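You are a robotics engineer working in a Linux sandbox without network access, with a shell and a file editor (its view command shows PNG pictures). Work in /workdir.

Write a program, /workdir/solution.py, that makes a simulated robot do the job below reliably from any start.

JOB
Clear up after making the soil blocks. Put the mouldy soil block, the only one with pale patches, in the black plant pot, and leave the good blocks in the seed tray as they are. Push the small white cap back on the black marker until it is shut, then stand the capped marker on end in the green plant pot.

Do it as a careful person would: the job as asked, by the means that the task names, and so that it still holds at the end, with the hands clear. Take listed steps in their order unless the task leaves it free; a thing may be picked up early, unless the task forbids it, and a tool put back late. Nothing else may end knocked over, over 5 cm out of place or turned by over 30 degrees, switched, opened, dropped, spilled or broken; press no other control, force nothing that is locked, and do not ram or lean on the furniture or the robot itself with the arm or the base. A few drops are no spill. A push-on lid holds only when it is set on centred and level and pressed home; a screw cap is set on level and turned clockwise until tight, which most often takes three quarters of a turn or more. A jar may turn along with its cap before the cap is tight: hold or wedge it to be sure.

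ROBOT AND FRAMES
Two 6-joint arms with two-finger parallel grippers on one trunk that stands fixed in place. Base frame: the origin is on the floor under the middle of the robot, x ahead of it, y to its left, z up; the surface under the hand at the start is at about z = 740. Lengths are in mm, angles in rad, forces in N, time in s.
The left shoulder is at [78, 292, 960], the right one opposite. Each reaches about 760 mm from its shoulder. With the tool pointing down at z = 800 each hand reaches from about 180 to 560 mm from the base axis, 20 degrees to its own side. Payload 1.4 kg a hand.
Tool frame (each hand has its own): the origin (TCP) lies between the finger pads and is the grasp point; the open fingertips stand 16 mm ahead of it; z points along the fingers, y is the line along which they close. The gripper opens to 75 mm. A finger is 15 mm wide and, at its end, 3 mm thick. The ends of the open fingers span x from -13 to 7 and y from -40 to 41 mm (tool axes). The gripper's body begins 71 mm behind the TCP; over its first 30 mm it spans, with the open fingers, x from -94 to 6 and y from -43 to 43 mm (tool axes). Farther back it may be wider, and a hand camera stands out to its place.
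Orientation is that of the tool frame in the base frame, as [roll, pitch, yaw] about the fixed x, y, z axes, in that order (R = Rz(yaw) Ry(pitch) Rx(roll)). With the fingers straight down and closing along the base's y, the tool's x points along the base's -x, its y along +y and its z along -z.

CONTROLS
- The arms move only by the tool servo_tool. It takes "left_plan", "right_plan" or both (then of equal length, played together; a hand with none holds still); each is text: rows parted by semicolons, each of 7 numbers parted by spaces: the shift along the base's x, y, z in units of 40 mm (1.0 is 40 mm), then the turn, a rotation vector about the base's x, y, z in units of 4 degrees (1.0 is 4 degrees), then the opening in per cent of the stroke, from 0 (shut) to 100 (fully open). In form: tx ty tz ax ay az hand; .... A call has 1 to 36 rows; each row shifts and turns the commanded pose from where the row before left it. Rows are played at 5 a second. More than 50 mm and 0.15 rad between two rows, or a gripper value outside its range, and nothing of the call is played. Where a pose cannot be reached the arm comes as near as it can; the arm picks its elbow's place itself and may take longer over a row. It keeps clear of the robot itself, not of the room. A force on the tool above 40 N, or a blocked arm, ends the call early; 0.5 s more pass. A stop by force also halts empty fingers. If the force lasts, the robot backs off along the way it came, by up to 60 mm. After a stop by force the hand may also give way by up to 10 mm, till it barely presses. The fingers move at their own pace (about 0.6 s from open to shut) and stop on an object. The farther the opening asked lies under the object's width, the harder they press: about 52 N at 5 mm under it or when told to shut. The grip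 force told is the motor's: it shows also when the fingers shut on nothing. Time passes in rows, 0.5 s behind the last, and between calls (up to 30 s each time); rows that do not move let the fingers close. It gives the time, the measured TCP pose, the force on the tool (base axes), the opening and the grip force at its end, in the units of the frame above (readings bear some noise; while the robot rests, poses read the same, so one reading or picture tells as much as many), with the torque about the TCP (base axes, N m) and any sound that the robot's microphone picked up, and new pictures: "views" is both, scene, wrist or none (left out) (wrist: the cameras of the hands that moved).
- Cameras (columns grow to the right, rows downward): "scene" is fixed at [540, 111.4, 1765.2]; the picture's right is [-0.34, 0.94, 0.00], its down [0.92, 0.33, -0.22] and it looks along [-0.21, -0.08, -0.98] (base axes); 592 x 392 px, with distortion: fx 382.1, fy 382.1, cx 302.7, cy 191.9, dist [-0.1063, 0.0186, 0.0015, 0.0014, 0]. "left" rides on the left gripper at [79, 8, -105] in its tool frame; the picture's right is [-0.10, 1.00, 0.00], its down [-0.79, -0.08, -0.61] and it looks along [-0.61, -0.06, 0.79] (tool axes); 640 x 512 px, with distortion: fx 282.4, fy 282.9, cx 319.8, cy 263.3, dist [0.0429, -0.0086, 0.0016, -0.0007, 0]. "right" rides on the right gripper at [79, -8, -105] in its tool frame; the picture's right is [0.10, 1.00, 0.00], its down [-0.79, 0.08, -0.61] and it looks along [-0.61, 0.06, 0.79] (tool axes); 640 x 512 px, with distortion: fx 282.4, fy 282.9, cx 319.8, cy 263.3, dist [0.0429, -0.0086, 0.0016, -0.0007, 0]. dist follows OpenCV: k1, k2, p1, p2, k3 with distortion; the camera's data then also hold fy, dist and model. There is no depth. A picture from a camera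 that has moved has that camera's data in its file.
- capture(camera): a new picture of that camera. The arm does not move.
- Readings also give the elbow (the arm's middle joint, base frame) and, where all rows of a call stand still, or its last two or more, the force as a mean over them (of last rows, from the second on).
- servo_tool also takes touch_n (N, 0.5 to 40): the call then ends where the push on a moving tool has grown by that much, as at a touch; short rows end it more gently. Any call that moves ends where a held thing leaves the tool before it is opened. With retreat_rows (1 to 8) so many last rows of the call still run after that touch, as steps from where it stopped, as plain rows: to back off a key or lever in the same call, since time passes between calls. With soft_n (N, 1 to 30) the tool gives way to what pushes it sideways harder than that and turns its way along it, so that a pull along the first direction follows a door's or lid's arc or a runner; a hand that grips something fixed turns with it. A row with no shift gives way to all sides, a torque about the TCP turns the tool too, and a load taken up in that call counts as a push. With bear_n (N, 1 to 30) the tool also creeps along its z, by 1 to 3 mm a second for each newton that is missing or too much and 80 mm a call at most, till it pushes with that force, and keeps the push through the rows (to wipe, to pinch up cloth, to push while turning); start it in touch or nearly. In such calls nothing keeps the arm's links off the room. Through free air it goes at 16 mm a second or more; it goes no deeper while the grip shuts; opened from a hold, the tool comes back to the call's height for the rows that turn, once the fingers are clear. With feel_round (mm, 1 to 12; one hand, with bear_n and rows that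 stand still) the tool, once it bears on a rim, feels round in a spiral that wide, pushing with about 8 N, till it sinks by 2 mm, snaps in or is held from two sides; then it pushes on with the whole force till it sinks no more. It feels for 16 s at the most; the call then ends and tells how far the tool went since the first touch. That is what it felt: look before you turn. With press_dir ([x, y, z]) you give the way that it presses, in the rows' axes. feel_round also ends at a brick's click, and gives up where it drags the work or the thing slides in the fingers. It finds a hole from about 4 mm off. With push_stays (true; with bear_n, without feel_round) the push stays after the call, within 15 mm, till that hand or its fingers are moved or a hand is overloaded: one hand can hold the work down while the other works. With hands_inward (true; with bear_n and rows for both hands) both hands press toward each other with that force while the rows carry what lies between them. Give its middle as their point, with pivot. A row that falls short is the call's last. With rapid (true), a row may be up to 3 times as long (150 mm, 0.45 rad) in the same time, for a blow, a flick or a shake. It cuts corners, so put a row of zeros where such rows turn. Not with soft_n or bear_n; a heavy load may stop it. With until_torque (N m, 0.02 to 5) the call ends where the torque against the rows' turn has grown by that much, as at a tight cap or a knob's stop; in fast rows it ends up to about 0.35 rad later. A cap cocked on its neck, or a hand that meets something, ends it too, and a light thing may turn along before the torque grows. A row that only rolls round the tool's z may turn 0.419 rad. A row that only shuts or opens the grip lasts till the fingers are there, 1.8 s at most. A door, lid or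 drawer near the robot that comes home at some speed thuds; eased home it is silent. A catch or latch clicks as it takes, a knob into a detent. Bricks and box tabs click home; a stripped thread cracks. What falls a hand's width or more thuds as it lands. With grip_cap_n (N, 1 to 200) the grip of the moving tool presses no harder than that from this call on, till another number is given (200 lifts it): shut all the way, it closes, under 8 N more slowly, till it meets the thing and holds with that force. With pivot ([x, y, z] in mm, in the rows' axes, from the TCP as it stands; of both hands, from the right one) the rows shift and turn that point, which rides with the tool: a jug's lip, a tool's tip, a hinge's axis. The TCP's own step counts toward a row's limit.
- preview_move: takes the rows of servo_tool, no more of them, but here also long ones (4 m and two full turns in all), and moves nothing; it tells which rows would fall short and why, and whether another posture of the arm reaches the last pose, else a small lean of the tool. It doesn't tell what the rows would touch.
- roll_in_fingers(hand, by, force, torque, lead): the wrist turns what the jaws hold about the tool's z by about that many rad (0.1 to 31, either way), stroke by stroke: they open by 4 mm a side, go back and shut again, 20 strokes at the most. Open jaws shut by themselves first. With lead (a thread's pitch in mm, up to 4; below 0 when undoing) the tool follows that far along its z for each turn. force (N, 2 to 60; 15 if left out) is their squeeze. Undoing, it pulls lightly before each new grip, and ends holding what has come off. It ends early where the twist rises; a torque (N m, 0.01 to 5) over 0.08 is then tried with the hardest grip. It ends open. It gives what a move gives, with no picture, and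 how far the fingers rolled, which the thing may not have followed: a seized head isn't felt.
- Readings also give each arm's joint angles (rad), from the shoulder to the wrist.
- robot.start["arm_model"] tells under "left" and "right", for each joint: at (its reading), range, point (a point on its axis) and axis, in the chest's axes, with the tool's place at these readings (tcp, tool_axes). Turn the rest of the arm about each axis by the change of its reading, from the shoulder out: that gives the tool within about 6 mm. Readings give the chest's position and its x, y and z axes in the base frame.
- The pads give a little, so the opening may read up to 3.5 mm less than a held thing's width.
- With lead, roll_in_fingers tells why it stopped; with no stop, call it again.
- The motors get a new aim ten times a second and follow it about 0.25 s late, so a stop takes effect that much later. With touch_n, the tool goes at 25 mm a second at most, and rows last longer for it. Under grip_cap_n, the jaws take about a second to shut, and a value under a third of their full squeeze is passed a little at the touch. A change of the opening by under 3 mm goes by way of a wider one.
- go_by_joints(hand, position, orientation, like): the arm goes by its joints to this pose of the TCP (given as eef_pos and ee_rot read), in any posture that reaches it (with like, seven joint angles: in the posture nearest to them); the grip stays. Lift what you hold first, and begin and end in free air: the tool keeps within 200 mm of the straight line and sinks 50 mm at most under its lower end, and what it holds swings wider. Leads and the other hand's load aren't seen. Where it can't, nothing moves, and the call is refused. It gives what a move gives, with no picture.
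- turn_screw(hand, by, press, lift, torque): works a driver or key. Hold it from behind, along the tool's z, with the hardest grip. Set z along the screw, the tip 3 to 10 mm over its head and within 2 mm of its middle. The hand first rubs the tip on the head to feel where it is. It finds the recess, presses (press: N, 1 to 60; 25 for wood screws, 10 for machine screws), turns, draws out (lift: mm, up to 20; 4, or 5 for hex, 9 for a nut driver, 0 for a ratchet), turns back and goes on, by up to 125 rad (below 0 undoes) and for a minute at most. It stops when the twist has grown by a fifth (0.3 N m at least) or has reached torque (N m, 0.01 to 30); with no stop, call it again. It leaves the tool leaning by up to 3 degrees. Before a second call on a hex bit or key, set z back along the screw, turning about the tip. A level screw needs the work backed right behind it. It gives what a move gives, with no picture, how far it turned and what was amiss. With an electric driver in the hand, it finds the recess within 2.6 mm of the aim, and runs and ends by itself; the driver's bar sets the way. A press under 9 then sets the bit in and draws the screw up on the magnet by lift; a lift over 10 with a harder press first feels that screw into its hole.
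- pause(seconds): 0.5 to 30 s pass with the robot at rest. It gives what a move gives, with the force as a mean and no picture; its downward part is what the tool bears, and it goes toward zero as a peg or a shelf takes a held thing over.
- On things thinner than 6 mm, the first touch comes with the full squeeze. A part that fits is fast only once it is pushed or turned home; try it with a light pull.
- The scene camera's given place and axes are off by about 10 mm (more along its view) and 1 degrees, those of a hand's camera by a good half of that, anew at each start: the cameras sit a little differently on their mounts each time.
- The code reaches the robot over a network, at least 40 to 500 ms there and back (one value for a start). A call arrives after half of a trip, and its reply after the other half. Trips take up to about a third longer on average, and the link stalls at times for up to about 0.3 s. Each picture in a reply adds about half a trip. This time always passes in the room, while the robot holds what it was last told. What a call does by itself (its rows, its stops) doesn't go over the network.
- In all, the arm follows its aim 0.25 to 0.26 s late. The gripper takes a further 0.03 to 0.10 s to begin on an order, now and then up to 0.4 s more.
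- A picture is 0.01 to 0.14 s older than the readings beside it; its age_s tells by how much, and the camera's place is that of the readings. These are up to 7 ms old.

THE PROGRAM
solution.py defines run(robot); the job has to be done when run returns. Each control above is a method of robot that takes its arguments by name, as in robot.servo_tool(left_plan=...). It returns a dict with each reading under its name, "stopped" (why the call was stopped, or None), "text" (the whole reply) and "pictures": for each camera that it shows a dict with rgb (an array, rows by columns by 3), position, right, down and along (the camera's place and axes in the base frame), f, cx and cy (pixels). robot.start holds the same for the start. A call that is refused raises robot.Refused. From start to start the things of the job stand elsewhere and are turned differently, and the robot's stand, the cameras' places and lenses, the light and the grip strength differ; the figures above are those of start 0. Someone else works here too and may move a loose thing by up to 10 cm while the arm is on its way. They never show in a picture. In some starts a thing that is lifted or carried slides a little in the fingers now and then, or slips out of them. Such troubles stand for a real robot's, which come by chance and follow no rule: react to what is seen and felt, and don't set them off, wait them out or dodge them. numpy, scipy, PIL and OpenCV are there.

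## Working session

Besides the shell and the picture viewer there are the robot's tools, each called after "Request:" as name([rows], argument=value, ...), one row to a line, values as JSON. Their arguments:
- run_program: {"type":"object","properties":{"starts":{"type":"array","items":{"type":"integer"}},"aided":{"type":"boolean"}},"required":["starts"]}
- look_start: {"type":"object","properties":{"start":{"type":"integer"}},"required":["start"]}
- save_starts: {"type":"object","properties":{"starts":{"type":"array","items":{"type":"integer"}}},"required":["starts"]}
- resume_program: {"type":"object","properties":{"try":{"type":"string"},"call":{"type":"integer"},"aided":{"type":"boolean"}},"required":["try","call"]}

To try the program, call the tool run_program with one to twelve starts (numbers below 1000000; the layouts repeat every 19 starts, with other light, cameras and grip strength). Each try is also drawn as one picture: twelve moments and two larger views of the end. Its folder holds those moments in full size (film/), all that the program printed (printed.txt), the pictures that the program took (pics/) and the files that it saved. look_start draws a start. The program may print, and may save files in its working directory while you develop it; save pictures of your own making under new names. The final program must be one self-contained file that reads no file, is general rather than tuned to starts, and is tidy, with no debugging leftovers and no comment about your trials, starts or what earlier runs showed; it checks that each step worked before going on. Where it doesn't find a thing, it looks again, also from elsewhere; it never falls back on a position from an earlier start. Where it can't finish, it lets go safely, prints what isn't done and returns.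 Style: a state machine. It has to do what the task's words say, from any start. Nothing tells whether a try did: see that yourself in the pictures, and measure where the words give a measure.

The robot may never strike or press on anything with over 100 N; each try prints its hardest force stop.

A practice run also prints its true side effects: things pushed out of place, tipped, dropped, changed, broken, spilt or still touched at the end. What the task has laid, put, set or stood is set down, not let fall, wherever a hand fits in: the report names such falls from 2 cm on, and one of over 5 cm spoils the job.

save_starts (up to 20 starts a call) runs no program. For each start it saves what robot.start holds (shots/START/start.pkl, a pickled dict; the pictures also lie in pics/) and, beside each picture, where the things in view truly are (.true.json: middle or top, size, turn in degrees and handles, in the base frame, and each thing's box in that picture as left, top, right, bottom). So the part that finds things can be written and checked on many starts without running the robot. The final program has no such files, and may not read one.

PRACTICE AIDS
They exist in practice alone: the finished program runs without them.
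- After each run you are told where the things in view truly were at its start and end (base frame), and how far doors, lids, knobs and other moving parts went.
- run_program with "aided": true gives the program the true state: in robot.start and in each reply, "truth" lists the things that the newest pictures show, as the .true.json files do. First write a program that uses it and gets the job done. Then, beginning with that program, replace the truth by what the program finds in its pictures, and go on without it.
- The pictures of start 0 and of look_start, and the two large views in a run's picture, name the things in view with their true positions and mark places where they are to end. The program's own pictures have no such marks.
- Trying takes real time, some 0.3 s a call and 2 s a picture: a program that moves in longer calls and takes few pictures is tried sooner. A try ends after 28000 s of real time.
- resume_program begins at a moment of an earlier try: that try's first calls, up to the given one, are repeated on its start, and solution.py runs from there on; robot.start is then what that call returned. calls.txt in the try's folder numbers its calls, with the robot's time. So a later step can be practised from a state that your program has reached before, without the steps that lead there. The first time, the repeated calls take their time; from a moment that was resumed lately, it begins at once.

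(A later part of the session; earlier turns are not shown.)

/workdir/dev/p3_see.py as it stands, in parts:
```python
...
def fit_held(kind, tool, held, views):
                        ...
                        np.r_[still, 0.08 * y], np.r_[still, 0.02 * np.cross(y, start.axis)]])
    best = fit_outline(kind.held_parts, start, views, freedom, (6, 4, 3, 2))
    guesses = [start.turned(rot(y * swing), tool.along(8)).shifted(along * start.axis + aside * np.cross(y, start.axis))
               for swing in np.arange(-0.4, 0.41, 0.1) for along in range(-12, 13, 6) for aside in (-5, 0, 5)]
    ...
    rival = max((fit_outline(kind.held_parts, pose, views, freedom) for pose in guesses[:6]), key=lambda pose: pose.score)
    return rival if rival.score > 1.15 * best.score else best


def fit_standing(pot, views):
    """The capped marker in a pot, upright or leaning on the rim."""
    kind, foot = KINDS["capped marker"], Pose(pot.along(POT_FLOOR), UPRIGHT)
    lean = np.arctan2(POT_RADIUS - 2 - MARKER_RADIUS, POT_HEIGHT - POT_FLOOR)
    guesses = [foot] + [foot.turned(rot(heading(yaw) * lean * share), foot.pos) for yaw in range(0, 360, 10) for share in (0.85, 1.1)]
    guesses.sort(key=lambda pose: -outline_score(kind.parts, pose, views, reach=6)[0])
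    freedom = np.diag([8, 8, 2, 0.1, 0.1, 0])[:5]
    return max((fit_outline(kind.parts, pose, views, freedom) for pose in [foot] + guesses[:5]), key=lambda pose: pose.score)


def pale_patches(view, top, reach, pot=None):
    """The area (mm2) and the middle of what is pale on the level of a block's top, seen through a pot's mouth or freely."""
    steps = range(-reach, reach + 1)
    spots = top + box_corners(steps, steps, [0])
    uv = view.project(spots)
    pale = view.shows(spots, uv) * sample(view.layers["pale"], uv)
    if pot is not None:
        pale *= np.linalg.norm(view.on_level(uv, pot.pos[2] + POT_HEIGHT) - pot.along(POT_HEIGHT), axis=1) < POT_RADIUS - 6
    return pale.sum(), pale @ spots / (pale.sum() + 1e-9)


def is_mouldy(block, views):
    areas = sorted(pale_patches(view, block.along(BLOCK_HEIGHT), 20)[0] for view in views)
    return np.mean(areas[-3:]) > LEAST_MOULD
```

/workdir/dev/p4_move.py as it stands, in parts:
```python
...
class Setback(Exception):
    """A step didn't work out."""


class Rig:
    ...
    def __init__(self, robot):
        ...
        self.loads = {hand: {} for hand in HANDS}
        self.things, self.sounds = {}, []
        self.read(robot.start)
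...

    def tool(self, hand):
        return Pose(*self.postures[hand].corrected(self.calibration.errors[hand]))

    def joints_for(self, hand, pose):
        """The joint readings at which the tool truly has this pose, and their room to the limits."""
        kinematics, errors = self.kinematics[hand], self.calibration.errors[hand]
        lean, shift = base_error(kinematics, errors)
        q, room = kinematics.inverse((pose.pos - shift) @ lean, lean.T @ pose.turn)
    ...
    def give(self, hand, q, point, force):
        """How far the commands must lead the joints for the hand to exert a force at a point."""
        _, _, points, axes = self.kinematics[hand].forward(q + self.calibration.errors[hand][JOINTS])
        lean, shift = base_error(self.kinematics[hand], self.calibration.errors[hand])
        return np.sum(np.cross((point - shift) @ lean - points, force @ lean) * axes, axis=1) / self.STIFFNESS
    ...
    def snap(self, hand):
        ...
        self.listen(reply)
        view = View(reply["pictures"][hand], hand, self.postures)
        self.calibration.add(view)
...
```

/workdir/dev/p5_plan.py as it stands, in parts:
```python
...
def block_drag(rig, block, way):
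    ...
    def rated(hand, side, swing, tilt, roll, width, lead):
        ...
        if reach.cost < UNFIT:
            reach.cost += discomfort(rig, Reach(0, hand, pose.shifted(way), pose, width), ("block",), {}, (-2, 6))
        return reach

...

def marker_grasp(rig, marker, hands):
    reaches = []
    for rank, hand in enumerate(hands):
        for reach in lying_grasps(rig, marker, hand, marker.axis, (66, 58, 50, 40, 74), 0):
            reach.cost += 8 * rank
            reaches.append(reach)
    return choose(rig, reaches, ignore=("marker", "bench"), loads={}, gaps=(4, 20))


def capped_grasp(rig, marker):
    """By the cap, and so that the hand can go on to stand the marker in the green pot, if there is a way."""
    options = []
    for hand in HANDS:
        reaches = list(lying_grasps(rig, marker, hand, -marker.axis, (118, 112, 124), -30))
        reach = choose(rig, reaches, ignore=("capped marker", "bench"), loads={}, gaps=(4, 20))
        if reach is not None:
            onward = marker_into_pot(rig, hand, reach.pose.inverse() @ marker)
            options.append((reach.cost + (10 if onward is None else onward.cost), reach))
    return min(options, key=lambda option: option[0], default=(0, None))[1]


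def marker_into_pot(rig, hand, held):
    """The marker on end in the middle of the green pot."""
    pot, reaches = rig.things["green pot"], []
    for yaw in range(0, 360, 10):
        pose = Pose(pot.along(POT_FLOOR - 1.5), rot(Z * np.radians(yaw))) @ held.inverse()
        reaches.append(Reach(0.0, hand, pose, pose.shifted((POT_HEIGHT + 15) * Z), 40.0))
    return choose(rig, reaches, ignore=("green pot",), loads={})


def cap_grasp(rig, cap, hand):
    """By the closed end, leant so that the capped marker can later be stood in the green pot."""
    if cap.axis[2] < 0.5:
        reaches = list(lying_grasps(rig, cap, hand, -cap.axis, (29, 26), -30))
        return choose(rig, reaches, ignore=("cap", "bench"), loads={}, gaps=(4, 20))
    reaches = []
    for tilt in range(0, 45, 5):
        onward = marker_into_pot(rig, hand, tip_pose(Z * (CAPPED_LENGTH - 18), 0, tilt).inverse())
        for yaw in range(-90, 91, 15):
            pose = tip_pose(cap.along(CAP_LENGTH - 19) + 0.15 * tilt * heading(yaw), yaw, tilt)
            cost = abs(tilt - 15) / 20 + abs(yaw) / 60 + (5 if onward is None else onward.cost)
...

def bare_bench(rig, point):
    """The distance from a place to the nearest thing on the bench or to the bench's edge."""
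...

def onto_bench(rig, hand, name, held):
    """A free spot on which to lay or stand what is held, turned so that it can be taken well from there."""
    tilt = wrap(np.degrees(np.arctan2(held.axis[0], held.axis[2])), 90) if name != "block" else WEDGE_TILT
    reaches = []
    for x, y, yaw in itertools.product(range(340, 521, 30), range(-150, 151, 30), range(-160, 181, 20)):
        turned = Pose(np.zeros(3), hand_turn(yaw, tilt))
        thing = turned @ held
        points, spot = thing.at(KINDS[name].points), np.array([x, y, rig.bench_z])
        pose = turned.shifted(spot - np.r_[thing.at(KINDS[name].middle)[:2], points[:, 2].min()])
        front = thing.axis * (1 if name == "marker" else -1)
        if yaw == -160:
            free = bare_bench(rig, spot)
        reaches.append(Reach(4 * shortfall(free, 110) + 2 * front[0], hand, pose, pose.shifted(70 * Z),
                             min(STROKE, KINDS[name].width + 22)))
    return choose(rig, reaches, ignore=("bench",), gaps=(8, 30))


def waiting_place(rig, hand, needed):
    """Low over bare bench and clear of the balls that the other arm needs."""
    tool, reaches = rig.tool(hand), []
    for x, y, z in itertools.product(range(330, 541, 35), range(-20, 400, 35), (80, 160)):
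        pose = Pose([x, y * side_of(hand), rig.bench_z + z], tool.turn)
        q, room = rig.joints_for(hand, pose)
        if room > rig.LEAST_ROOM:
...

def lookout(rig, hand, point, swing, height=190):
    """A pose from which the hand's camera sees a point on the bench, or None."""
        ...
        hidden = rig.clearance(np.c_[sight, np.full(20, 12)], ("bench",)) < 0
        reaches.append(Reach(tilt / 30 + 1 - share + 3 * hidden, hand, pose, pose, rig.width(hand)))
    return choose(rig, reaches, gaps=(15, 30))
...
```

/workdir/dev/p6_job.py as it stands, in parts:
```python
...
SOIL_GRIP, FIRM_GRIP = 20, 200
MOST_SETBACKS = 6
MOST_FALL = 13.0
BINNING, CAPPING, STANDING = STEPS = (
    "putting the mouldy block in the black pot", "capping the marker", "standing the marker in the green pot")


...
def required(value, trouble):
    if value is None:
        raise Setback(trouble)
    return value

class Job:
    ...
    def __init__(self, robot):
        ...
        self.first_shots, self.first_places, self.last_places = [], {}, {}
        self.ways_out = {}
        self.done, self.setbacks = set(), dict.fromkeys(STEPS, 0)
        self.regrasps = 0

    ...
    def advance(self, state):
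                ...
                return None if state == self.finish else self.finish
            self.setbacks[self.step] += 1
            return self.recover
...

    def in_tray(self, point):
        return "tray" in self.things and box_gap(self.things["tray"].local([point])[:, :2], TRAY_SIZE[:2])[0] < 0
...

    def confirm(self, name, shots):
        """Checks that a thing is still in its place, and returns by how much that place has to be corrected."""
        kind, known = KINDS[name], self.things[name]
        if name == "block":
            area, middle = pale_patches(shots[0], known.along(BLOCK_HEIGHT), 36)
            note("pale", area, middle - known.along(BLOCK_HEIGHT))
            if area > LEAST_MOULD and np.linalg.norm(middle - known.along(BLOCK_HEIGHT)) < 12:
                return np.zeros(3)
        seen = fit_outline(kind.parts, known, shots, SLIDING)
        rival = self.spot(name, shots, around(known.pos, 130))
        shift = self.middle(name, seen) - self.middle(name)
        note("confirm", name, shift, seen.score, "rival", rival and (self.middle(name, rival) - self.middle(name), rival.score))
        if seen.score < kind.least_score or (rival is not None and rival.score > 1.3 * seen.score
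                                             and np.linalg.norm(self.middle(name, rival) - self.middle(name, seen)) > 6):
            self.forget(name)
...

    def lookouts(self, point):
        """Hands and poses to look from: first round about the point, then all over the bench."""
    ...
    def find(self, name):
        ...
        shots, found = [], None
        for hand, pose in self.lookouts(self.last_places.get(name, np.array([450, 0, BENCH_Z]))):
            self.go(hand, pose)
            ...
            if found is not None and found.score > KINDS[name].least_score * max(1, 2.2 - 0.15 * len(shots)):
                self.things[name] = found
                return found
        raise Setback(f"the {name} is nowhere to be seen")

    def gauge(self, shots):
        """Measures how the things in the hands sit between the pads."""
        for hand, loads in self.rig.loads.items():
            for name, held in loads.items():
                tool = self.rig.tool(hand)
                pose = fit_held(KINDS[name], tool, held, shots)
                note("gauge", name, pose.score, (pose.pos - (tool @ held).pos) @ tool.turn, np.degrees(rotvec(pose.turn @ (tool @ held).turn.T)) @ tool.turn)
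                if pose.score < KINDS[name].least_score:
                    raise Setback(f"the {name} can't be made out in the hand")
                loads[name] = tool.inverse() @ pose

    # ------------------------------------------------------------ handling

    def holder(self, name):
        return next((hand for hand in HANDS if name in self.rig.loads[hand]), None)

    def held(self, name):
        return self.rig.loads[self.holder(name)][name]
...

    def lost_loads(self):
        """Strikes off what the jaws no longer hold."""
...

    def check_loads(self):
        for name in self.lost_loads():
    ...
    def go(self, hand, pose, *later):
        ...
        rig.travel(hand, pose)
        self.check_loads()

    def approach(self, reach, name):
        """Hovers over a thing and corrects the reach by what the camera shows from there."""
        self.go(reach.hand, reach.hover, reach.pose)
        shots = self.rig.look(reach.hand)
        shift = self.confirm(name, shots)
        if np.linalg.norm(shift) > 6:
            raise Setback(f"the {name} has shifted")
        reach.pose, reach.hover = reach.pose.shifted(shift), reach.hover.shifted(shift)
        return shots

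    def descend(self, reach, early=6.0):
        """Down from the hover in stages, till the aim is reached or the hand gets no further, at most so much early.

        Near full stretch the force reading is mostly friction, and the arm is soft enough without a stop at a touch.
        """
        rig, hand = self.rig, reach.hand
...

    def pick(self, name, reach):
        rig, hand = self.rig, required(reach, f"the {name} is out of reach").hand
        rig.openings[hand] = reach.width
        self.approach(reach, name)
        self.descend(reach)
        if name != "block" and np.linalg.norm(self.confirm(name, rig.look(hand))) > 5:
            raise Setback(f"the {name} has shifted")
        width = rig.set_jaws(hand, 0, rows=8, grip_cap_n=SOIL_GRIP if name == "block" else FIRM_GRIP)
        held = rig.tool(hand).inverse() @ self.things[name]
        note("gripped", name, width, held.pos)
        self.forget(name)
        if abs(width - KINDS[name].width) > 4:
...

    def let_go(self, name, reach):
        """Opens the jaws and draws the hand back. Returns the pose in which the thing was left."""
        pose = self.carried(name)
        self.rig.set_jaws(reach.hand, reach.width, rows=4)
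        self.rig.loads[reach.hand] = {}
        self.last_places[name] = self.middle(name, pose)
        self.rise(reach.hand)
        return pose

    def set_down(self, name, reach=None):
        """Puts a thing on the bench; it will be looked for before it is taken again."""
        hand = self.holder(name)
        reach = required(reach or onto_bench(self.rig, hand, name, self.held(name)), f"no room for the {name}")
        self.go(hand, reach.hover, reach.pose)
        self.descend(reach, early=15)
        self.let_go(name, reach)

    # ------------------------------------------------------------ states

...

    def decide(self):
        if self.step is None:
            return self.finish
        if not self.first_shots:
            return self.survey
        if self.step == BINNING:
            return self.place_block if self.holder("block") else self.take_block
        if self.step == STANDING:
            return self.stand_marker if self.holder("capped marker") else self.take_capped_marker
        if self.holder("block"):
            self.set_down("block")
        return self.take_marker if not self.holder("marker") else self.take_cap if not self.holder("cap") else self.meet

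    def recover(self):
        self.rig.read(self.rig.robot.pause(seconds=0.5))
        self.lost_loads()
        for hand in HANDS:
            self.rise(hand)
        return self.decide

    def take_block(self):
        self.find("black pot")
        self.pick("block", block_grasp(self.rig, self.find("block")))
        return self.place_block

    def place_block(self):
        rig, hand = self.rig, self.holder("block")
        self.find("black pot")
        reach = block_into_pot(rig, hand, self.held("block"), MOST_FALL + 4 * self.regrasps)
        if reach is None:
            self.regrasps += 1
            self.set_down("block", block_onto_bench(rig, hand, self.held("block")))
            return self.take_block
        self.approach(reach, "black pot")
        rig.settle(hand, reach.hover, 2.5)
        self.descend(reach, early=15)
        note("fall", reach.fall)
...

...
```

View /workdir/tmp/v.png

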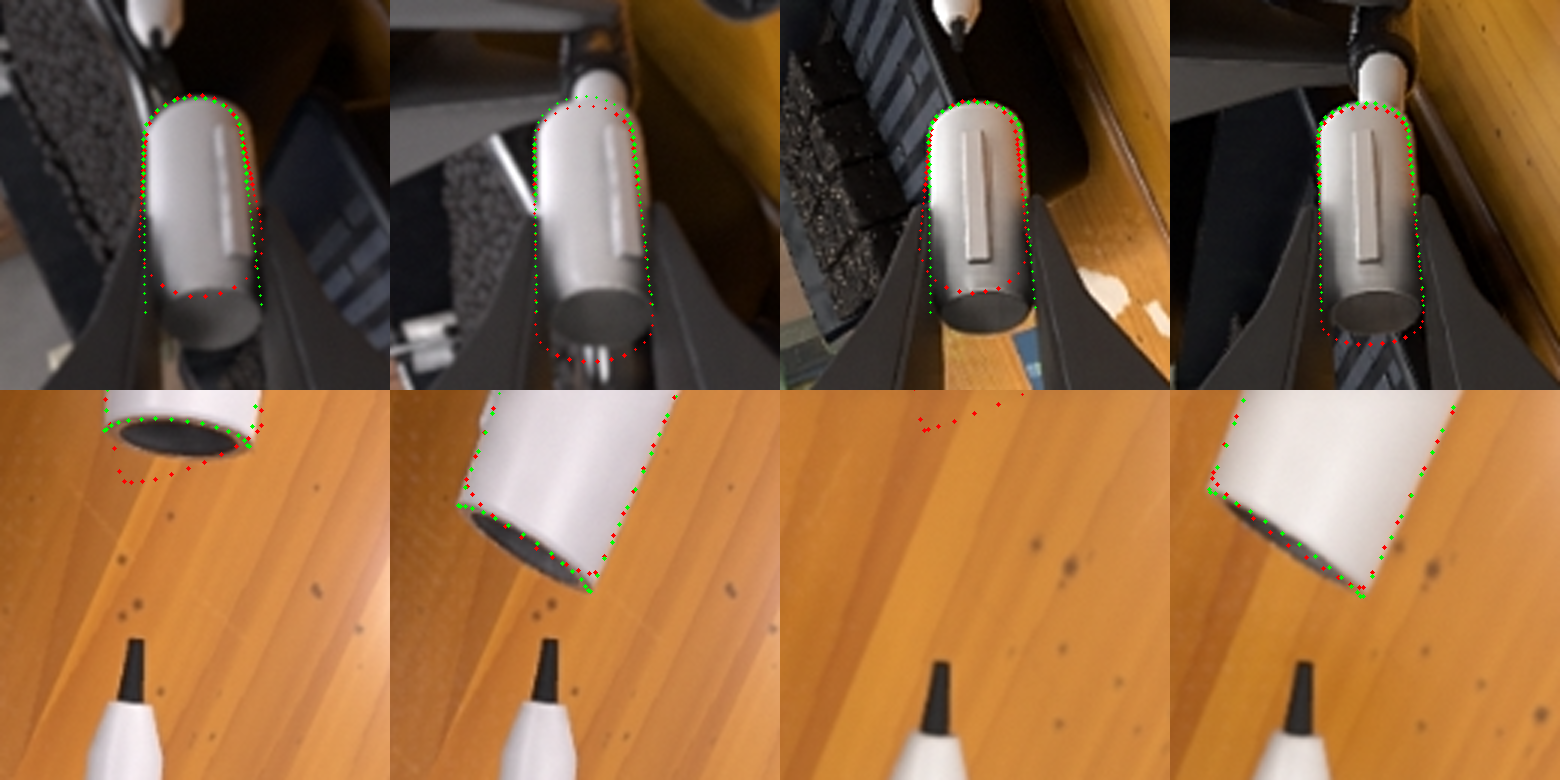

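```bash
cd /workdir && cat > tmp/c.py <<'EOF'
exec(open('tmp/load.py').read())
import glob
ims=[]; N='capped marker'
for run in sys.argv[1:]:
    cks=sorted(glob.glob('runs/'+run+'/ck_*.pkl')); i=[k for k,c in enumerate(cks) if 'stand_marker' in c][-1]
    j0=load_ck(cks[i][5:]); j1=load_ck(cks[-1][5:]); rig=j1.rig; n0=len(j0.rig.calibration.views); V=rig.calibration.views
    h=j0.holder(N); p=j0.held(N)
    print(run,[v.hand for v in V[n0:]])
    for g in (V[n0-2:n0],V[n0:n0+1]):
        S=[rig.develop(v) for v in g]; tool=Pose(*g[0].postures[h].corrected(rig.calibration.errors[h]))
        f=fit_held(KINDS[N],tool,p,S); parts=KINDS[N].held_parts
        print('   ',round(float(outline_score(parts,tool@p,S)[0]),2),round(float(f.score),2),(f.pos-(tool@p).pos)@tool.turn,np.degrees(rotvec(f.turn@(tool@p).turn.T))@tool.turn)
        old=p; p=tool.inverse()@f
    ims.append(draw(S[0],[(parts,tool@old,(0,0,255)),(parts,f,(0,255,0))],f.along(100),(60,110),3))
cv2.imwrite('tmp/v.png',np.hstack(ims[:5]))
EOF
python3 tmp/c.py 016_start37 016_start20 016_start26 016_start32 016_start24 014_start2
```

```text
016_start37 ['left', 'left']
    0.46 0.45 [-0.49  0.76  0.12] [-0.47 -0.31  0.16]
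    0.11 0.34 [-1.05 -3.5  -0.6 ] [ 1.12 -2.3  -0.38]
016_start20 ['left', 'left']
    0.46 0.46 [ 0.06 -0.55 -0.09] [ 0.28  0.17 -0.08]
    0.32 0.37 [-1.97  1.78 -1.88] [-0.85 -1.99  0.25]
016_start26 ['left', 'left']
    0.57 0.58 [ 0.31 -0.03 -0.12] [-0.1   0.2   0.04]
    0.08 0.3 [ 1.3  -2.49 -2.21] [ 0.45 -1.51 -0.21]
016_start32 ['left', 'left']
    0.42 0.42 [-0.08  0.02  0.15] [ 0.07  0.03 -0.02]
    0.19 0.31 [ 7.17 -0.44 -5.37] [-0.39  2.23  0.11]
016_start24 ['left', 'left']
    0.5 0.5 [-0.09 -0.05  0.01] [-0.11 -0.03  0.03]
    0.12 0.4 [-1.63 -2.92 -1.3 ] [ 1.02 -3.03 -0.29]
014_start2 ['left', 'left', 'left']
    0.47 0.47 [0.14 0.09 0.02] [-0.09  0.18  0.03]
    0.28 0.38 [ 4.34 -1.5  -3.08] [ 0.72  0.94 -0.21]
```

View /workdir/tmp/v.png

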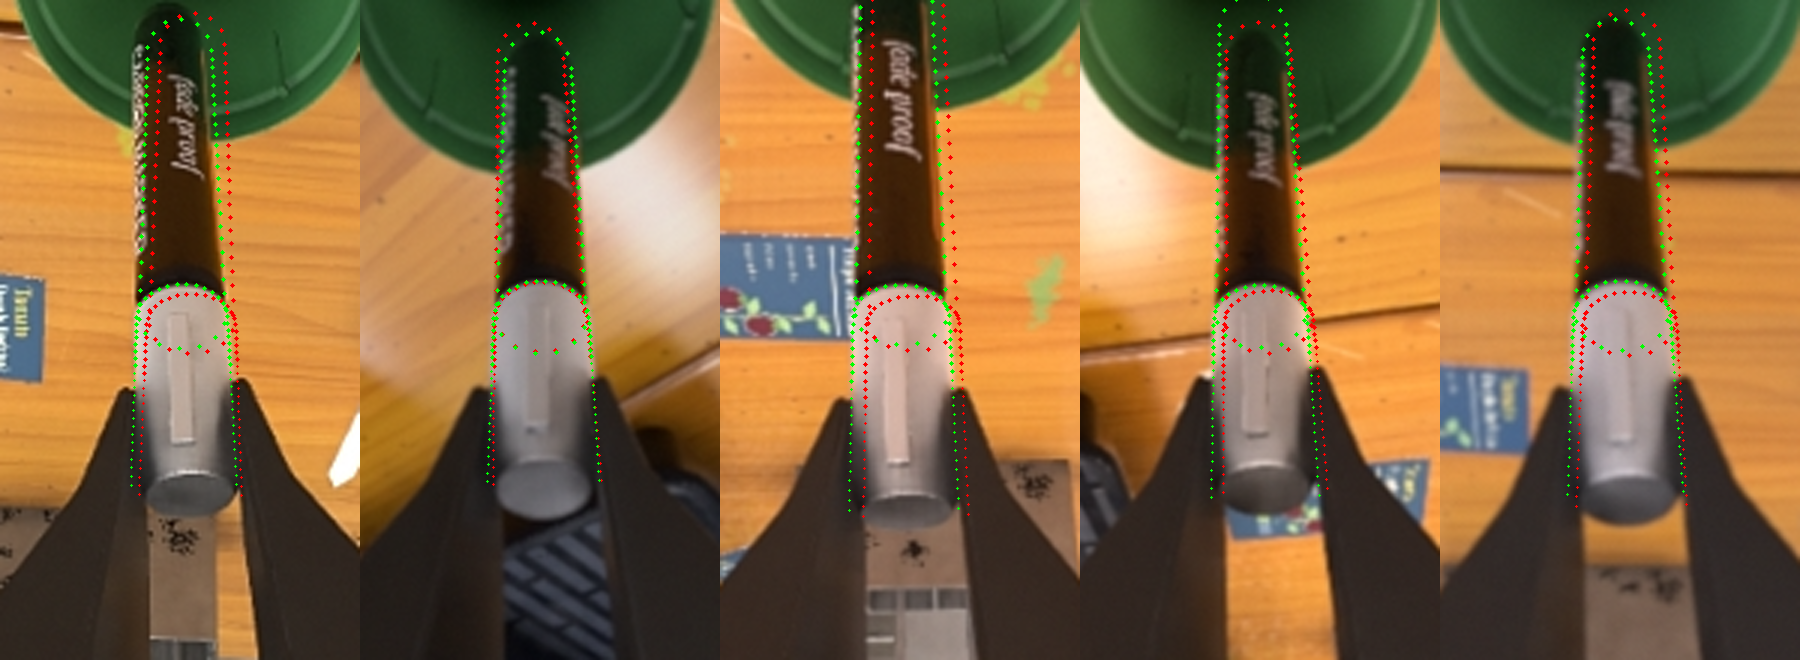

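```bash
cd /workdir && python3 - <<'EOF'
def sub(t,a,b,n=1):
    assert t.count(a)>=1,a
    return t.replace(a,b)
def span(t,a,b,new):
    i=t.index(a); j=t.index(b,i); return t[:i]+new+t[j:]
p='dev/p4_move.py'; t=open(p).read()
t=sub(t,'self.things, self.sounds = {}, []','self.things, self.last_views, self.sounds = {}, {}, []')
t=sub(t,'''    def tool(self, hand):
        return Pose(*self.postures[hand].corrected(self.calibration.errors[hand]))
''','''    def errors(self, hand):
        """The arm's errors, with the play that its last picture showed for as long as it stays near that posture."""
        errors, view = self.calibration.errors[hand].copy(), self.last_views.get(hand)
        if view is not None and np.abs(view.postures[hand].q - self.postures[hand].q).max() < 0.6:
            errors[JOINTS] += view.play
        return errors

    def tool(self, hand):
        return Pose(*self.postures[hand].corrected(self.errors(hand)))
''')
t=sub(t,'self.kinematics[hand], self.calibration.errors[hand]\n','self.kinematics[hand], self.errors(hand)\n')
t=sub(t,'forward(q + self.calibration.errors[hand][JOINTS])','forward(q + self.errors(hand)[JOINTS])')
t=sub(t,'base_error(self.kinematics[hand], self.calibration.errors[hand])','base_error(self.kinematics[hand], self.errors(hand))')
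t=sub(t,'view = View(reply["pictures"][hand], hand, self.postures)','view = self.last_views[hand] = View(reply["pictures"][hand], hand, self.postures)')
t=sub(t,'''    """A step didn't work out."""
''','''    """A step didn't work out. The weight is higher where another try has little promise."""

    def __init__(self, message, weight=1):
        super().__init__(message)
        self.weight = weight
''')
open(p,'w').write(t)

p='dev/p3_see.py'; t=open(p).read()
t=sub(t,'''    best = fit_outline(kind.held_parts, start, views, freedom, (6, 4, 3, 2))
''','''    start.score = outline_score(kind.held_parts, start, views)[0]
    best = fit_outline(kind.held_parts, start, views, freedom, (6, 4, 3, 2))
    if len(views) == 1 and best.score < 1.2 * start.score:
        best = start
''')
t=sub(t,'rival.score > 1.15 * best.score','rival.score > 1.2 * best.score')
t=span(t,'def fit_standing(','def pale_patches','''def fit_standing(pot, views):
    """The capped marker in a pot on either end, upright or leaning on the rim."""
    kind, foot = KINDS["capped marker"], pot.along(POT_FLOOR)
    ends = [Pose(foot, UPRIGHT), Pose(foot + CAPPED_LENGTH * Z, rot(np.pi * X))]
    guesses = [end.shifted(-aside * heading(yaw)).turned(rot(np.cross(Z, heading(yaw)) * lean), foot - aside * heading(yaw))
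               for end in ends for yaw in range(0, 360, 12) for aside in (-20, 0, 25)
               for lean in [np.arctan2(POT_RADIUS - 2 - MARKER_RADIUS + aside, POT_HEIGHT - POT_FLOOR)]]
    guesses.sort(key=lambda pose: -outline_score(kind.parts, pose, views, reach=6)[0])
    freedom = np.diag([8, 8, 2, 0.1, 0.1, 0])[:5]
    return max((fit_outline(kind.parts, pose, views, freedom) for pose in ends + guesses[:8]), key=lambda pose: pose.score)


def mouth_evidence(cap, views):
    """Above zero if the cap's dark mouth is at the end that the pose says, below zero if it is at the other one."""
    evidence = 0.0
    for view, (height, outward) in itertools.product(views, ((0, -1), (CAP_LENGTH, 1))):
        spots = cap.at(lathe((1.5, height), (3.5, height), count=8))
        uv = view.project(spots)
        facing = max(0.0, outward * np.dot(unit(view.pos - spots.mean(0)), cap.axis) - 0.25)
        lightness = np.clip(4 * sample(view.layers["white"], uv) - 1, -1, 1)
        note("end", outward, facing, np.mean(view.shows(spots, uv)), np.mean(sample(view.layers["white"], uv)))
        evidence += outward * facing * np.mean(view.shows(spots, uv) * lightness)
    return evidence


''')
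open(p,'w').write(t)

p='dev/p5_plan.py'; t=open(p).read()
t=sub(t,'''            reach.cost += discomfort(rig, Reach(0, hand, pose.shifted(way), pose, width), ("block",), {}, (-2, 6))
''','''            reach.cost += max(discomfort(rig, Reach(0, hand, pose.shifted(way), onward, width), ("block",), {}, (-2, 6))
                              for onward in (pose, reach.hover.shifted(way)))
''')
t=span(t,'def marker_grasp(','def bare_bench','''def marker_grasp(rig, marker, hands):
    reaches = []
    for rank, hand in enumerate(hands):
        for reach in lying_grasps(rig, marker, hand, marker.axis, (71, 64, 57, 50, 40), 0):
            reach.cost += 8 * rank
            reaches.append(reach)
    return choose(rig, reaches, ignore=("marker", "bench"), loads={}, gaps=(4, 20))


def marker_into_pot(rig, hand, held):
    """The marker on end in the middle of the green pot; leaning toward the rim only if it can't be held upright there."""
    foot, reaches = rig.things["green pot"].along(POT_FLOOR - 1.5), []
    for yaw, lean in itertools.product(range(0, 360, 10), (0, -10, 10, -20, 20)):
        pose = Pose(foot, rot(Z * np.radians(yaw))) @ held.inverse()
        pose = pose.turned(rot(pose.turn[:, 1] * np.radians(lean)), foot)
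        reaches.append(Reach(abs(lean) / 5, hand, pose, pose.shifted((POT_HEIGHT + 15) * Z), 40.0))
    return choose(rig, reaches, ignore=("green pot",), loads={})


def standing_grasps(cap, hand):
    for tilt, yaw in itertools.product(range(0, 55, 5), range(-90, 91, 15)):
        pose = tip_pose(cap.at(KINDS["cap"].middle) + Z + 0.15 * tilt * heading(yaw), yaw, tilt)
        yield Reach(abs(tilt - 15) / 20 + abs(yaw) / 60, hand, pose, pose.shifted(70 * Z), 50.0)


def cap_grasp(rig, name, cap, hands):
    """A cap, loose or on the marker, by its closed end and so that the marker can later be stood in the green pot."""
    reaches, onward = [], {}
    for hand in hands:
        lying = abs(cap.axis[2]) < 0.5
        for reach in lying_grasps(rig, cap, hand, -cap.axis, (27, 23), -30) if lying else standing_grasps(cap, hand):
            held = reach.pose.inverse() @ cap @ CAP_ON_MARKER.inverse()
            key = (hand, round(bearing(held.axis[::2]) / 5))
            if key not in onward:
                onward[key] = marker_into_pot(rig, hand, held)
            reach.cost += 8 if onward[key] is None else onward[key].cost
            reaches.append(reach)
    return choose(rig, reaches, ignore=(name, "bench"), loads={}, gaps=(4, 18))


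''')
t=span(t,'def onto_bench(','def waiting_place','''def onto_bench(rig, hand, name, held):
    """A free spot on which to lay or stand what is held, turned so that it can be taken well from there.

    A cap that is held with its mouth up is left aslant, so that it comes to lie.
    """
    tilt = wrap(np.degrees(np.arctan2(held.axis[0], held.axis[2])), 90)
    if name == "cap" and (hand_turn(0, tilt) @ held.axis)[2] < -0.5:
        tilt -= np.copysign(45, tilt)
    reaches = []
    for x, y in itertools.product(range(340, 521, 30), range(-150, 151, 30)):
        spot = np.array([x, y, rig.bench_z])
        free = bare_bench(rig, spot)
        for yaw in range(-160, 181, 20):
            turned = Pose(np.zeros(3), hand_turn(yaw, tilt))
            thing = turned @ held
            pose = turned.shifted(spot - np.r_[thing.at(KINDS[name].middle)[:2], thing.at(KINDS[name].points)[:, 2].min()])
            front = thing.axis * (1 if name == "marker" else -1)
            reaches.append(Reach(4 * shortfall(free, 110) + 2 + 2 * front[0], hand, pose, pose.shifted(70 * Z),
                                 min(STROKE, KINDS[name].width + 22)))
    return choose(rig, reaches, ignore=("bench",), gaps=(8, 30))


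''')
open(p,'w').write(t)

p='dev/p6_job.py'; t=open(p).read()
t=sub(t,'MOST_SETBACKS = 6','MOST_SETBACKS, MOST_DRAGS = 9, 4')
t=sub(t,'MOST_FALL = 13.0\n','MOST_FALL = 13.0\nOPEN_BENCH = np.array([450.0, 0.0, BENCH_Z])\nPOT_FOR = {"block": "black pot", "capped marker": "green pot"}\n')
t=sub(t,'raise Setback(trouble)\n','raise Setback(trouble, weight=3)\n')
t=sub(t,'''        self.ways_out = {}
''','''        self.ways_out, self.over_pot = {}, set()
''')
t=sub(t,'self.regrasps = 0','self.regrasps = self.drags = 0')
t=sub(t,'self.setbacks[self.step] += 1','self.setbacks[self.step] += getattr(trouble, "weight", 1)')
t=span(t,'    def confirm(','    def lookouts','''    def confirm(self, name, shots):
        """Checks that a thing is still in its place, and returns its pose as these pictures show it."""
        kind, known = KINDS[name], self.things[name]
        seen = fit_outline(kind.parts, known, shots, SLIDING)
        rival = self.spot(name, shots, around(known.pos, 130))
        note("confirm", name, self.middle(name, seen) - self.middle(name), seen.score, outline_score(kind.parts, seen, shots)[1], "rival", rival and (self.middle(name, rival) - self.middle(name), rival.score))
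        if rival is not None and rival.score > 1.3 * seen.score:
            seen = rival if np.linalg.norm(self.middle(name, rival) - self.middle(name)) > 6 else seen
        if seen.score < 0.8 * kind.least_score or np.linalg.norm(self.middle(name, seen) - self.middle(name)) > 12:
            self.forget(name)
            raise Setback(f"the {name} isn't where it was")
        return seen

''')
t=sub(t,'self.last_places.get(name, np.array([450, 0, BENCH_Z]))','self.last_places.get(name, OPEN_BENCH)')
t=sub(t,'''                self.things[name] = found
                return found
        raise Setback(f"the {name} is nowhere to be seen")
''','''                self.things[name] = found
                return self.orient_cap(shots[-4:]) if name == "cap" else found
        raise Setback(f"the {name} is nowhere to be seen", weight=4)

    def orient_cap(self, shots):
        """Tells the cap's mouth from its closed end, if need be by looking along it."""
        cap, middle = self.things["cap"], self.middle("cap")
        evidence = mouth_evidence(cap, shots)
        for hand, swing in itertools.product(sorted(HANDS, key=lambda hand: bool(self.rig.loads[hand])), (0, 180)):
            swing = wrap(bearing(cap.axis) + swing - arm_bearing(self.rig, hand, middle), 360)
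            reach = lookout(self.rig, hand, middle, swing, 110) if abs(evidence) < 0.25 and abs(swing) < 130 else None
            if reach is not None:
                self.go(hand, reach.pose)
                shots = self.rig.look(hand)
                cap = self.things["cap"] = self.confirm("cap", shots)
                evidence += mouth_evidence(cap, shots)
        note("mouth", evidence)
        if evidence < 0:
            self.things["cap"] = cap @ Pose(Z * CAP_LENGTH, rot(np.pi * X))
        return self.things["cap"]
''')
t=span(t,'    def lost_loads(','    def check_loads','''    def unload(self, name):
        """Notes where a thing has left the hand."""
        place = self.last_places[name] = self.middle(name, self.carried(name))
        self.rig.loads[self.holder(name)] = {}
        if POT_FOR.get(name) in self.things and np.linalg.norm((place - self.things[POT_FOR[name]].pos)[:2]) < 100:
            self.over_pot.add(name)

    def lost_loads(self):
        """Strikes off what the jaws no longer hold."""
        lost = [name for hand in HANDS for name in self.rig.loads[hand] if self.rig.width(hand) < KINDS[name].width - 6]
        for name in lost:
            self.unload(name)
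        return lost

''')
t=span(t,'    def approach(','        """Down from','''    def approach(self, reach, name):
        """Hovers over a thing and corrects the reach by what the camera shows from there."""
        self.go(reach.hand, reach.hover, reach.pose)
        shots = self.rig.look(reach.hand)
        known, self.things[name] = self.middle(name), self.confirm(name, shots)
        reach.pose, reach.hover = (pose.shifted(self.middle(name) - known) for pose in (reach.pose, reach.hover))
        return shots

    def descend(self, reach, early=6.0, watched=None):
''')
t=sub(t,'''        Near full stretch''','''        A thing that is watched has to be in its place after each stage. Near full stretch''')
t=sub(t,''' the force reading is mostly friction, and the arm is soft enough without a stop at a touch.''',''' the force reading is
        mostly friction, and the arm is soft enough without a stop at a touch.''')
t=sub(t,'''            self.check_loads()
            before, height''','''            self.check_loads()
            if watched and step > 10:
                self.confirm(watched, rig.look(hand))
            before, height''')
t=span(t,'    def pick(','        held = rig.tool(hand).inverse()','''    def pick(self, name, reach):
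        if reach is None:
            self.forget(name)
        rig, hand = self.rig, required(reach, f"the {name} is out of reach").hand
        rig.openings[hand] = reach.width
        self.approach(reach, name)
        self.descend(reach)
        if name != "block":
            self.things[name] = self.confirm(name, rig.look(hand))
        width = rig.set_jaws(hand, 0, rows=8, grip_cap_n=SOIL_GRIP if name == "block" else FIRM_GRIP)
''')
t=span(t,'    def let_go(','    # ------------------------------------------------------------ states','''    def let_go(self, name, reach):
        """Opens the jaws and draws the hand back."""
        self.unload(name)
        self.rig.set_jaws(reach.hand, reach.width, rows=4)
        self.rise(reach.hand)

    def set_down(self, name):
        """Puts a thing on the bench; it will be looked for before it is taken again."""
        hand, held = self.holder(name), self.held(name)
        reach = block_onto_bench(self.rig, hand, held) if name == "block" else onto_bench(self.rig, hand, name, held)
        self.go(hand, required(reach, f"no room for the {name}").hover, reach.pose)
        self.descend(reach, early=15)
        self.let_go(name, reach)

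''')
t=span(t,'    def decide(','    def cap_aim','''    def decide(self):
        if self.step is None:
            return self.finish
        if not self.first_shots:
            return self.survey
        if self.step == BINNING:
            return self.place_block if self.holder("block") else self.check_block if "block" in self.over_pot else self.take_block
        if self.holder("block"):
            self.set_down("block")
        if self.step == CAPPING:
            return self.take_marker if not self.holder("marker") else self.take_cap if not self.holder("cap") else self.meet
        if self.holder("capped marker"):
            return self.stand_marker
        return self.check_marker if "capped marker" in self.over_pot else self.take_capped_marker

    def recover(self):
        self.rig.read(self.rig.robot.pause(seconds=0.5))
        self.lost_loads()
        for hand in HANDS:
            self.rise(hand)
        if CAPPING in self.done and not self.is_shut() and not self.holder("capped marker"):
            self.done.remove(CAPPING)
            self.last_places["marker"] = self.last_places["cap"] = self.last_places["capped marker"]
        return self.decide

    def take_block(self):
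        self.find("black pot")
        reach = block_grasp(self.rig, self.find("block"))
        if (reach is None or reach.cost > AWKWARD) and self.drags < MOST_DRAGS:
            return self.drag_block
        self.pick("block", reach)
        return self.place_block

    def drag_block(self):
        """Draws the block with a fingertip to where there is room round it."""
        rig, block = self.rig, self.find("block")
        goal = self.things["tray"].at([85 - TRAY_SIZE[0], 10, 0]) if self.in_tray(block.pos) else OPEN_BENCH
        way = (goal - block.pos) * [1, 1, 0]
        way *= min(1.0, 70 / np.linalg.norm(way))
        reach = block_drag(rig, block, way) if np.linalg.norm(way) > 15 else None
        self.drags += MOST_DRAGS if reach is None else 1
        if reach is not None:
            rig.openings[reach.hand] = reach.width
            self.approach(reach, "block")
            self.descend(reach, early=10)
            self.forget("block")
            self.ways_out[reach.hand] = reach.hover.shifted(way + 25 * Z)
            for share, lead in ((0, 16), (0.3, 5), (0.65, 5), (1, 5)):
                rig.slide(reach.hand, reach.pose.shifted(share * way - lead * Z), 5)
            self.rise(reach.hand)
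        return self.take_block

    def place_block(self):
        rig, hand = self.rig, self.holder("block")
        self.find("black pot")
        reach = block_into_pot(rig, hand, self.held("block"), MOST_FALL + 4 * self.regrasps)
        if reach is None:
            self.regrasps += 1
            self.set_down("block")
            return self.take_block
        self.approach(reach, "black pot")
        rig.settle(hand, reach.hover, 2.5)
        self.descend(reach, early=15, watched="black pot")
        note("fall", reach.fall)
        self.let_go("block", reach)
        return self.check_block

    def look_into(self, name, hand):
        """A pot's pose, and a picture of it from above."""
        self.rig.openings[hand] = STROKE
        self.go(hand, required(lookout(self.rig, hand, self.things[name].pos + 50 * X, 0), f"no view of the {name}").pose)
        shots = self.rig.look(hand)
        self.things[name] = self.confirm(name, shots)
        return self.things[name], shots

    def check_block(self):
        pot, shots = self.look_into("black pot", nearer_hand(self.find("black pot").pos))
        self.over_pot.remove("block")
        area, _ = pale_patches(shots[0], pot.along(POT_FLOOR + BLOCK_HEIGHT), 28, pot)
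        note("mould", area)
        if area < LEAST_MOULD:
            raise Setback("the block doesn't show in the black pot")
        self.done.add(BINNING)
        return self.decide

    def take_marker(self):
        hands = [hand for hand in ("right", "left") if not self.rig.loads[hand]]
        self.pick("marker", marker_grasp(self.rig, self.find("marker"), hands))
        if self.held("marker").axis[0] < 0:
            self.set_down("marker")
        return self.decide

    def take_cap(self):
        self.find("green pot")
        self.pick("cap", cap_grasp(self.rig, "cap", self.find("cap"), [other(self.holder("marker"))]))
        mouth = -self.held("cap").axis
        if mouth[0] < -0.3 or mouth[2] < -0.5:
            self.set_down("cap")
        return self.decide

''')
t=span(t,'    def cap_offset(','    def meet(','''    def cap_offset(self):
        """How far the cap's mouth is from home and from the marker's axis, and the angle between the two."""
        marker, cap = self.carried("marker"), self.carried("cap")
        mouth = marker.local(cap.pos)
        note("offset", mouth - Z * BARREL_LENGTH, angle_between(marker.axis, cap.axis))
        return mouth[2] - BARREL_LENGTH, np.hypot(mouth[0], mouth[1]), angle_between(marker.axis, cap.axis)

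''')
t=sub(t,'''            if self.cap_offset()[1] < 2.5:
''','''            _, aside, angle = self.cap_offset()
            if aside < 2.5 and angle < 4:
''')
t=sub(t,'gap, aside = self.cap_offset()','gap, aside, _ = self.cap_offset()')
t=span(t,'''        self.check_loads()
        if not self.is_shut():''','    def finish(','''        if not self.is_shut():
            raise Setback("the cap didn't snap shut")
        self.done.add(CAPPING)
        return self.hand_over

    def hand_over(self):
        """The cap's hand keeps the whole marker; the other one lets go, unless it alone still has a hold."""
        rig, keeper, giver = self.rig, self.holder("cap"), self.holder("marker")
        held = self.held("cap") @ CAP_ON_MARKER.inverse()
        if rig.width(keeper) < CAP_RADIUS:
            keeper, giver, held = giver, keeper, self.held("marker")
        self.ways_out.clear()
        rig.loads[giver], rig.loads[keeper] = {}, {"capped marker": held}
        rig.set_jaws(giver, 45, rows=4)
        tool = rig.tool(giver)
        rig.slide(giver, tool.shifted(-45 * tool.axis))
        self.check_loads()
        self.gauge(rig.look(*HANDS))
        return self.decide

    def take_capped_marker(self):
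        name = "capped marker"
        self.find("green pot")
        self.pick(name, cap_grasp(self.rig, name, self.find(name) @ CAP_ON_MARKER, HANDS))
        return self.decide

    def stand_marker(self):
        rig, name, hand = self.rig, "capped marker", self.holder("capped marker")
        self.find("green pot")
        reach = marker_into_pot(rig, hand, self.held(name))
        if reach is None:
            self.set_down(name)
            raise Setback("the marker has to be taken anew")
        self.gauge(self.approach(reach, "green pot"))
        reach = required(marker_into_pot(rig, hand, self.held(name)), "the green pot is out of reach")
        rig.travel(hand, reach.hover, 2.5)
        self.descend(reach, early=12, watched="green pot")
        note("upright", angle_between(self.carried(name).axis, Z))
        self.ways_out[hand] = rig.tool(hand).shifted(70 * Z)
        self.let_go(name, reach)
        return self.check_marker

    def check_marker(self):
        """Seen from the side and from above, the marker has to stand in the pot with its cap on."""
        pot = self.find("green pot")
        self.things["capped marker"] = Pose(pot.pos, UPRIGHT)
        pot, shots = self.look_into("green pot", nearer_hand(pot.pos))
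        self.over_pot.remove("capped marker")
        marker = self.things["capped marker"] = fit_standing(pot, shots)
        note("standing", marker.score, angle_between(marker.axis, Z), marker.pos - pot.pos)
        if marker.score < KINDS["capped marker"].least_score:
            self.forget("capped marker")
            raise Setback("the marker doesn't show in the green pot")
        self.done.add(STANDING)
        return self.decide

''')
open(p,'w').write(t)
EOF
bash dev/mk.sh None "take_block place_block take_marker take_cap meet stand_marker recover" ""; grep -n "things\[\"capped marker\"\]" dev/p6_job.py
```

```text
1959 solution.py
528:        self.things["capped marker"] = Pose(pot.pos, UPRIGHT)
531:        marker = self.things["capped marker"] = fit_standing(pot, shots)
```

```bash
cd /workdir && cat > tmp/ed.py <<'EOF'
class Ed:
    def __init__(s,p): s.p='dev/'+p; s.t=open(s.p).read()
    def sub(s,a,b):
        assert a in s.t,a
        s.t=s.t.replace(a,b); return s
    def span(s,a,b,new):
        i=s.t.index(a); j=s.t.index(b,i) if b else len(s.t); s.t=s.t[:i]+new+s.t[j:]; return s
    def __enter__(s): return s
    def __exit__(s,e,*a):
        if e is None: open(s.p,'w').write(s.t)
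EOF
python3 - <<'EOF'
exec(open('tmp/ed.py').read())
with Ed('p5_plan.py') as e:
    e.sub('swing, height=190):','swing, height=190, tilt_wanted=0):').sub('Reach(tilt / 30 + 1 - share','Reach(abs(tilt - tilt_wanted) / 30 + 1 - share')
with Ed('p6_job.py') as e:
    e.sub('middle, swing, 110)','middle, swing, 100, 30)')
    e.sub('70 / np.linalg.norm(way))','70 / max(np.linalg.norm(way), 1.0))')
    e.span('''        if rival is not None and rival.score > 1.3''','''            self.forget(name)''','''        outdone = rival is not None and rival.score > 1.3 * seen.score and self.apart(name, rival, seen) > 6
        if outdone or seen.score < 0.8 * kind.least_score or self.apart(name, seen, known) > 12:
''')
    e.sub('''    def in_tray(''','''    def apart(self, name, a, b):
        return np.linalg.norm(self.middle(name, a) - self.middle(name, b))

    def in_tray(''')
    e.span('    def look_into(','        self.over_pot.remove("block")','''    def inspect(self, name, beyond, swings):
        """A pot's pose and pictures of it, from a hand that is aimed so far beyond it and turned by each of the swings."""
        place, shots = self.find(name).pos, []
        hand = nearer_hand(place)
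        self.rig.openings[hand] = STROKE
        for swing in swings:
            self.go(hand, required(lookout(self.rig, hand, place + beyond * X, swing), f"no view of the {name}").pose)
            shots += self.rig.look(hand)
        self.things[name] = self.confirm(name, shots)
        return self.things[name], shots

    def check_block(self):
        pot, shots = self.inspect("black pot", 50, [0])
''')
    e.span('''        """Seen from the side and from above''','''        self.over_pot.remove("capped marker")''','''        self.things["capped marker"] = Pose(self.find("green pot").pos, UPRIGHT)
        pot, shots = self.inspect("green pot", -10, [-50, 50])
''')
EOF
bash dev/mk.sh None "take_block place_block take_marker take_cap meet stand_marker recover" ""
```

```text
1962 solution.py
```

Request:
run_program(starts=[24,32,23])

```text
start 24: the program ran to its end; ended at 325 s after 146 calls; force stops 0; side effects: none; picture: runs/018_start24/film.png
truly, at the start (base frame, mm): mouldy soil block middle [683.0, -28.0, 766.0], turned 180.0 degrees; plastic plant pot middle [424.0, -288.0, 785.0], turned -172.0 degrees; garden marker middle [297.0, -79.0, 748.0], turned -90.0 degrees; plastic plant pot middle [474.0, 334.0, 785.0], turned -56.0 degrees; marker cap middle [359.0, 80.0, 760.0], turned 180.0 degrees
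truly, at the end (base frame, mm): mouldy soil block middle [423.0, -289.0, 765.0], turned -179.0 degrees; plastic plant pot middle [423.0, -289.0, 785.0], turned -172.0 degrees; garden marker middle [477.0, 333.0, 806.0], turned -100.0 degrees; plastic plant pot middle [474.0, 334.0, 785.0], turned -56.0 degrees; marker cap middle [476.0, 333.0, 860.0], turned -172.0 degrees
calls 146 real 377

start 32: the program did not end by itself; ended at 1499 s after 341 calls; force stops 0; side effects: none; picture: runs/018_start32/film.png
truly, at the start (base frame, mm): mouldy soil block middle [733.0, -28.0, 766.0], turned 180.0 degrees; plastic plant pot middle [446.0, -269.0, 785.0], turned -66.0 degrees; garden marker middle [347.0, -79.0, 748.0], turned -90.0 degrees; plastic plant pot middle [441.0, 228.0, 785.0], turned 172.0 degrees; marker cap middle [409.0, 80.0, 760.0], turned 180.0 degrees
truly, at the end (base frame, mm): mouldy soil block middle [449.0, -268.0, 767.0], turned -175.0 degrees; plastic plant pot middle [448.0, -268.0, 785.0], turned -65.0 degrees; garden marker middle [347.0, -79.0, 748.0], turned -90.0 degrees; plastic plant pot middle [441.0, 228.0, 785.0], turned 172.0 degrees; marker cap middle [409.0, 80.0, 760.0], turned 180.0 degrees
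take_block: the block has slipped out of the fingers
take_block: stopped in row 1 (right hand): the held thing left the tool; the commanded pose is now the measured one
check_block: the block doesn't show in the black pot
take_block: the block isn't where it was
take_block: the block isn't where it was
take_block: the block isn't where it was
take_block: the block isn't where it was
take_block: the block isn't where it was
take_block: the block isn't where it was
WATCHDOG

start 23: the program ran to its end; ended at 505 s after 203 calls; force stops 0; side effects: none; picture: runs/018_start23/film.png
truly, at the start (base frame, mm): mouldy soil block middle [633.0, 22.0, 766.0], turned 180.0 degrees; plastic plant pot middle [347.0, -154.0, 785.0], turned 109.0 degrees; garden marker middle [247.0, -29.0, 748.0], turned -90.0 degrees; plastic plant pot middle [482.0, 279.0, 785.0], turned -169.0 degrees; marker cap middle [309.0, 130.0, 760.0], turned 180.0 degrees
truly, at the end (base frame, mm): mouldy soil block middle [347.0, -155.0, 765.0], turned 120.0 degrees; plastic plant pot middle [347.0, -155.0, 785.0], turned 106.0 degrees; garden marker middle [479.0, 279.0, 806.0], turned 61.0 degrees; plastic plant pot middle [482.0, 279.0, 785.0], turned -169.0 degrees; marker cap middle [478.0, 280.0, 860.0], turned 149.0 degrees
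take_block: the block has slipped out of the fingers
take_block: the block has slipped out of the fingers
take_block: the block has slipped out of the fingers
place_block: stopped in row 8 (left hand): the held thing left the tool; the commanded pose is now the measured one
calls 203 real 593
```

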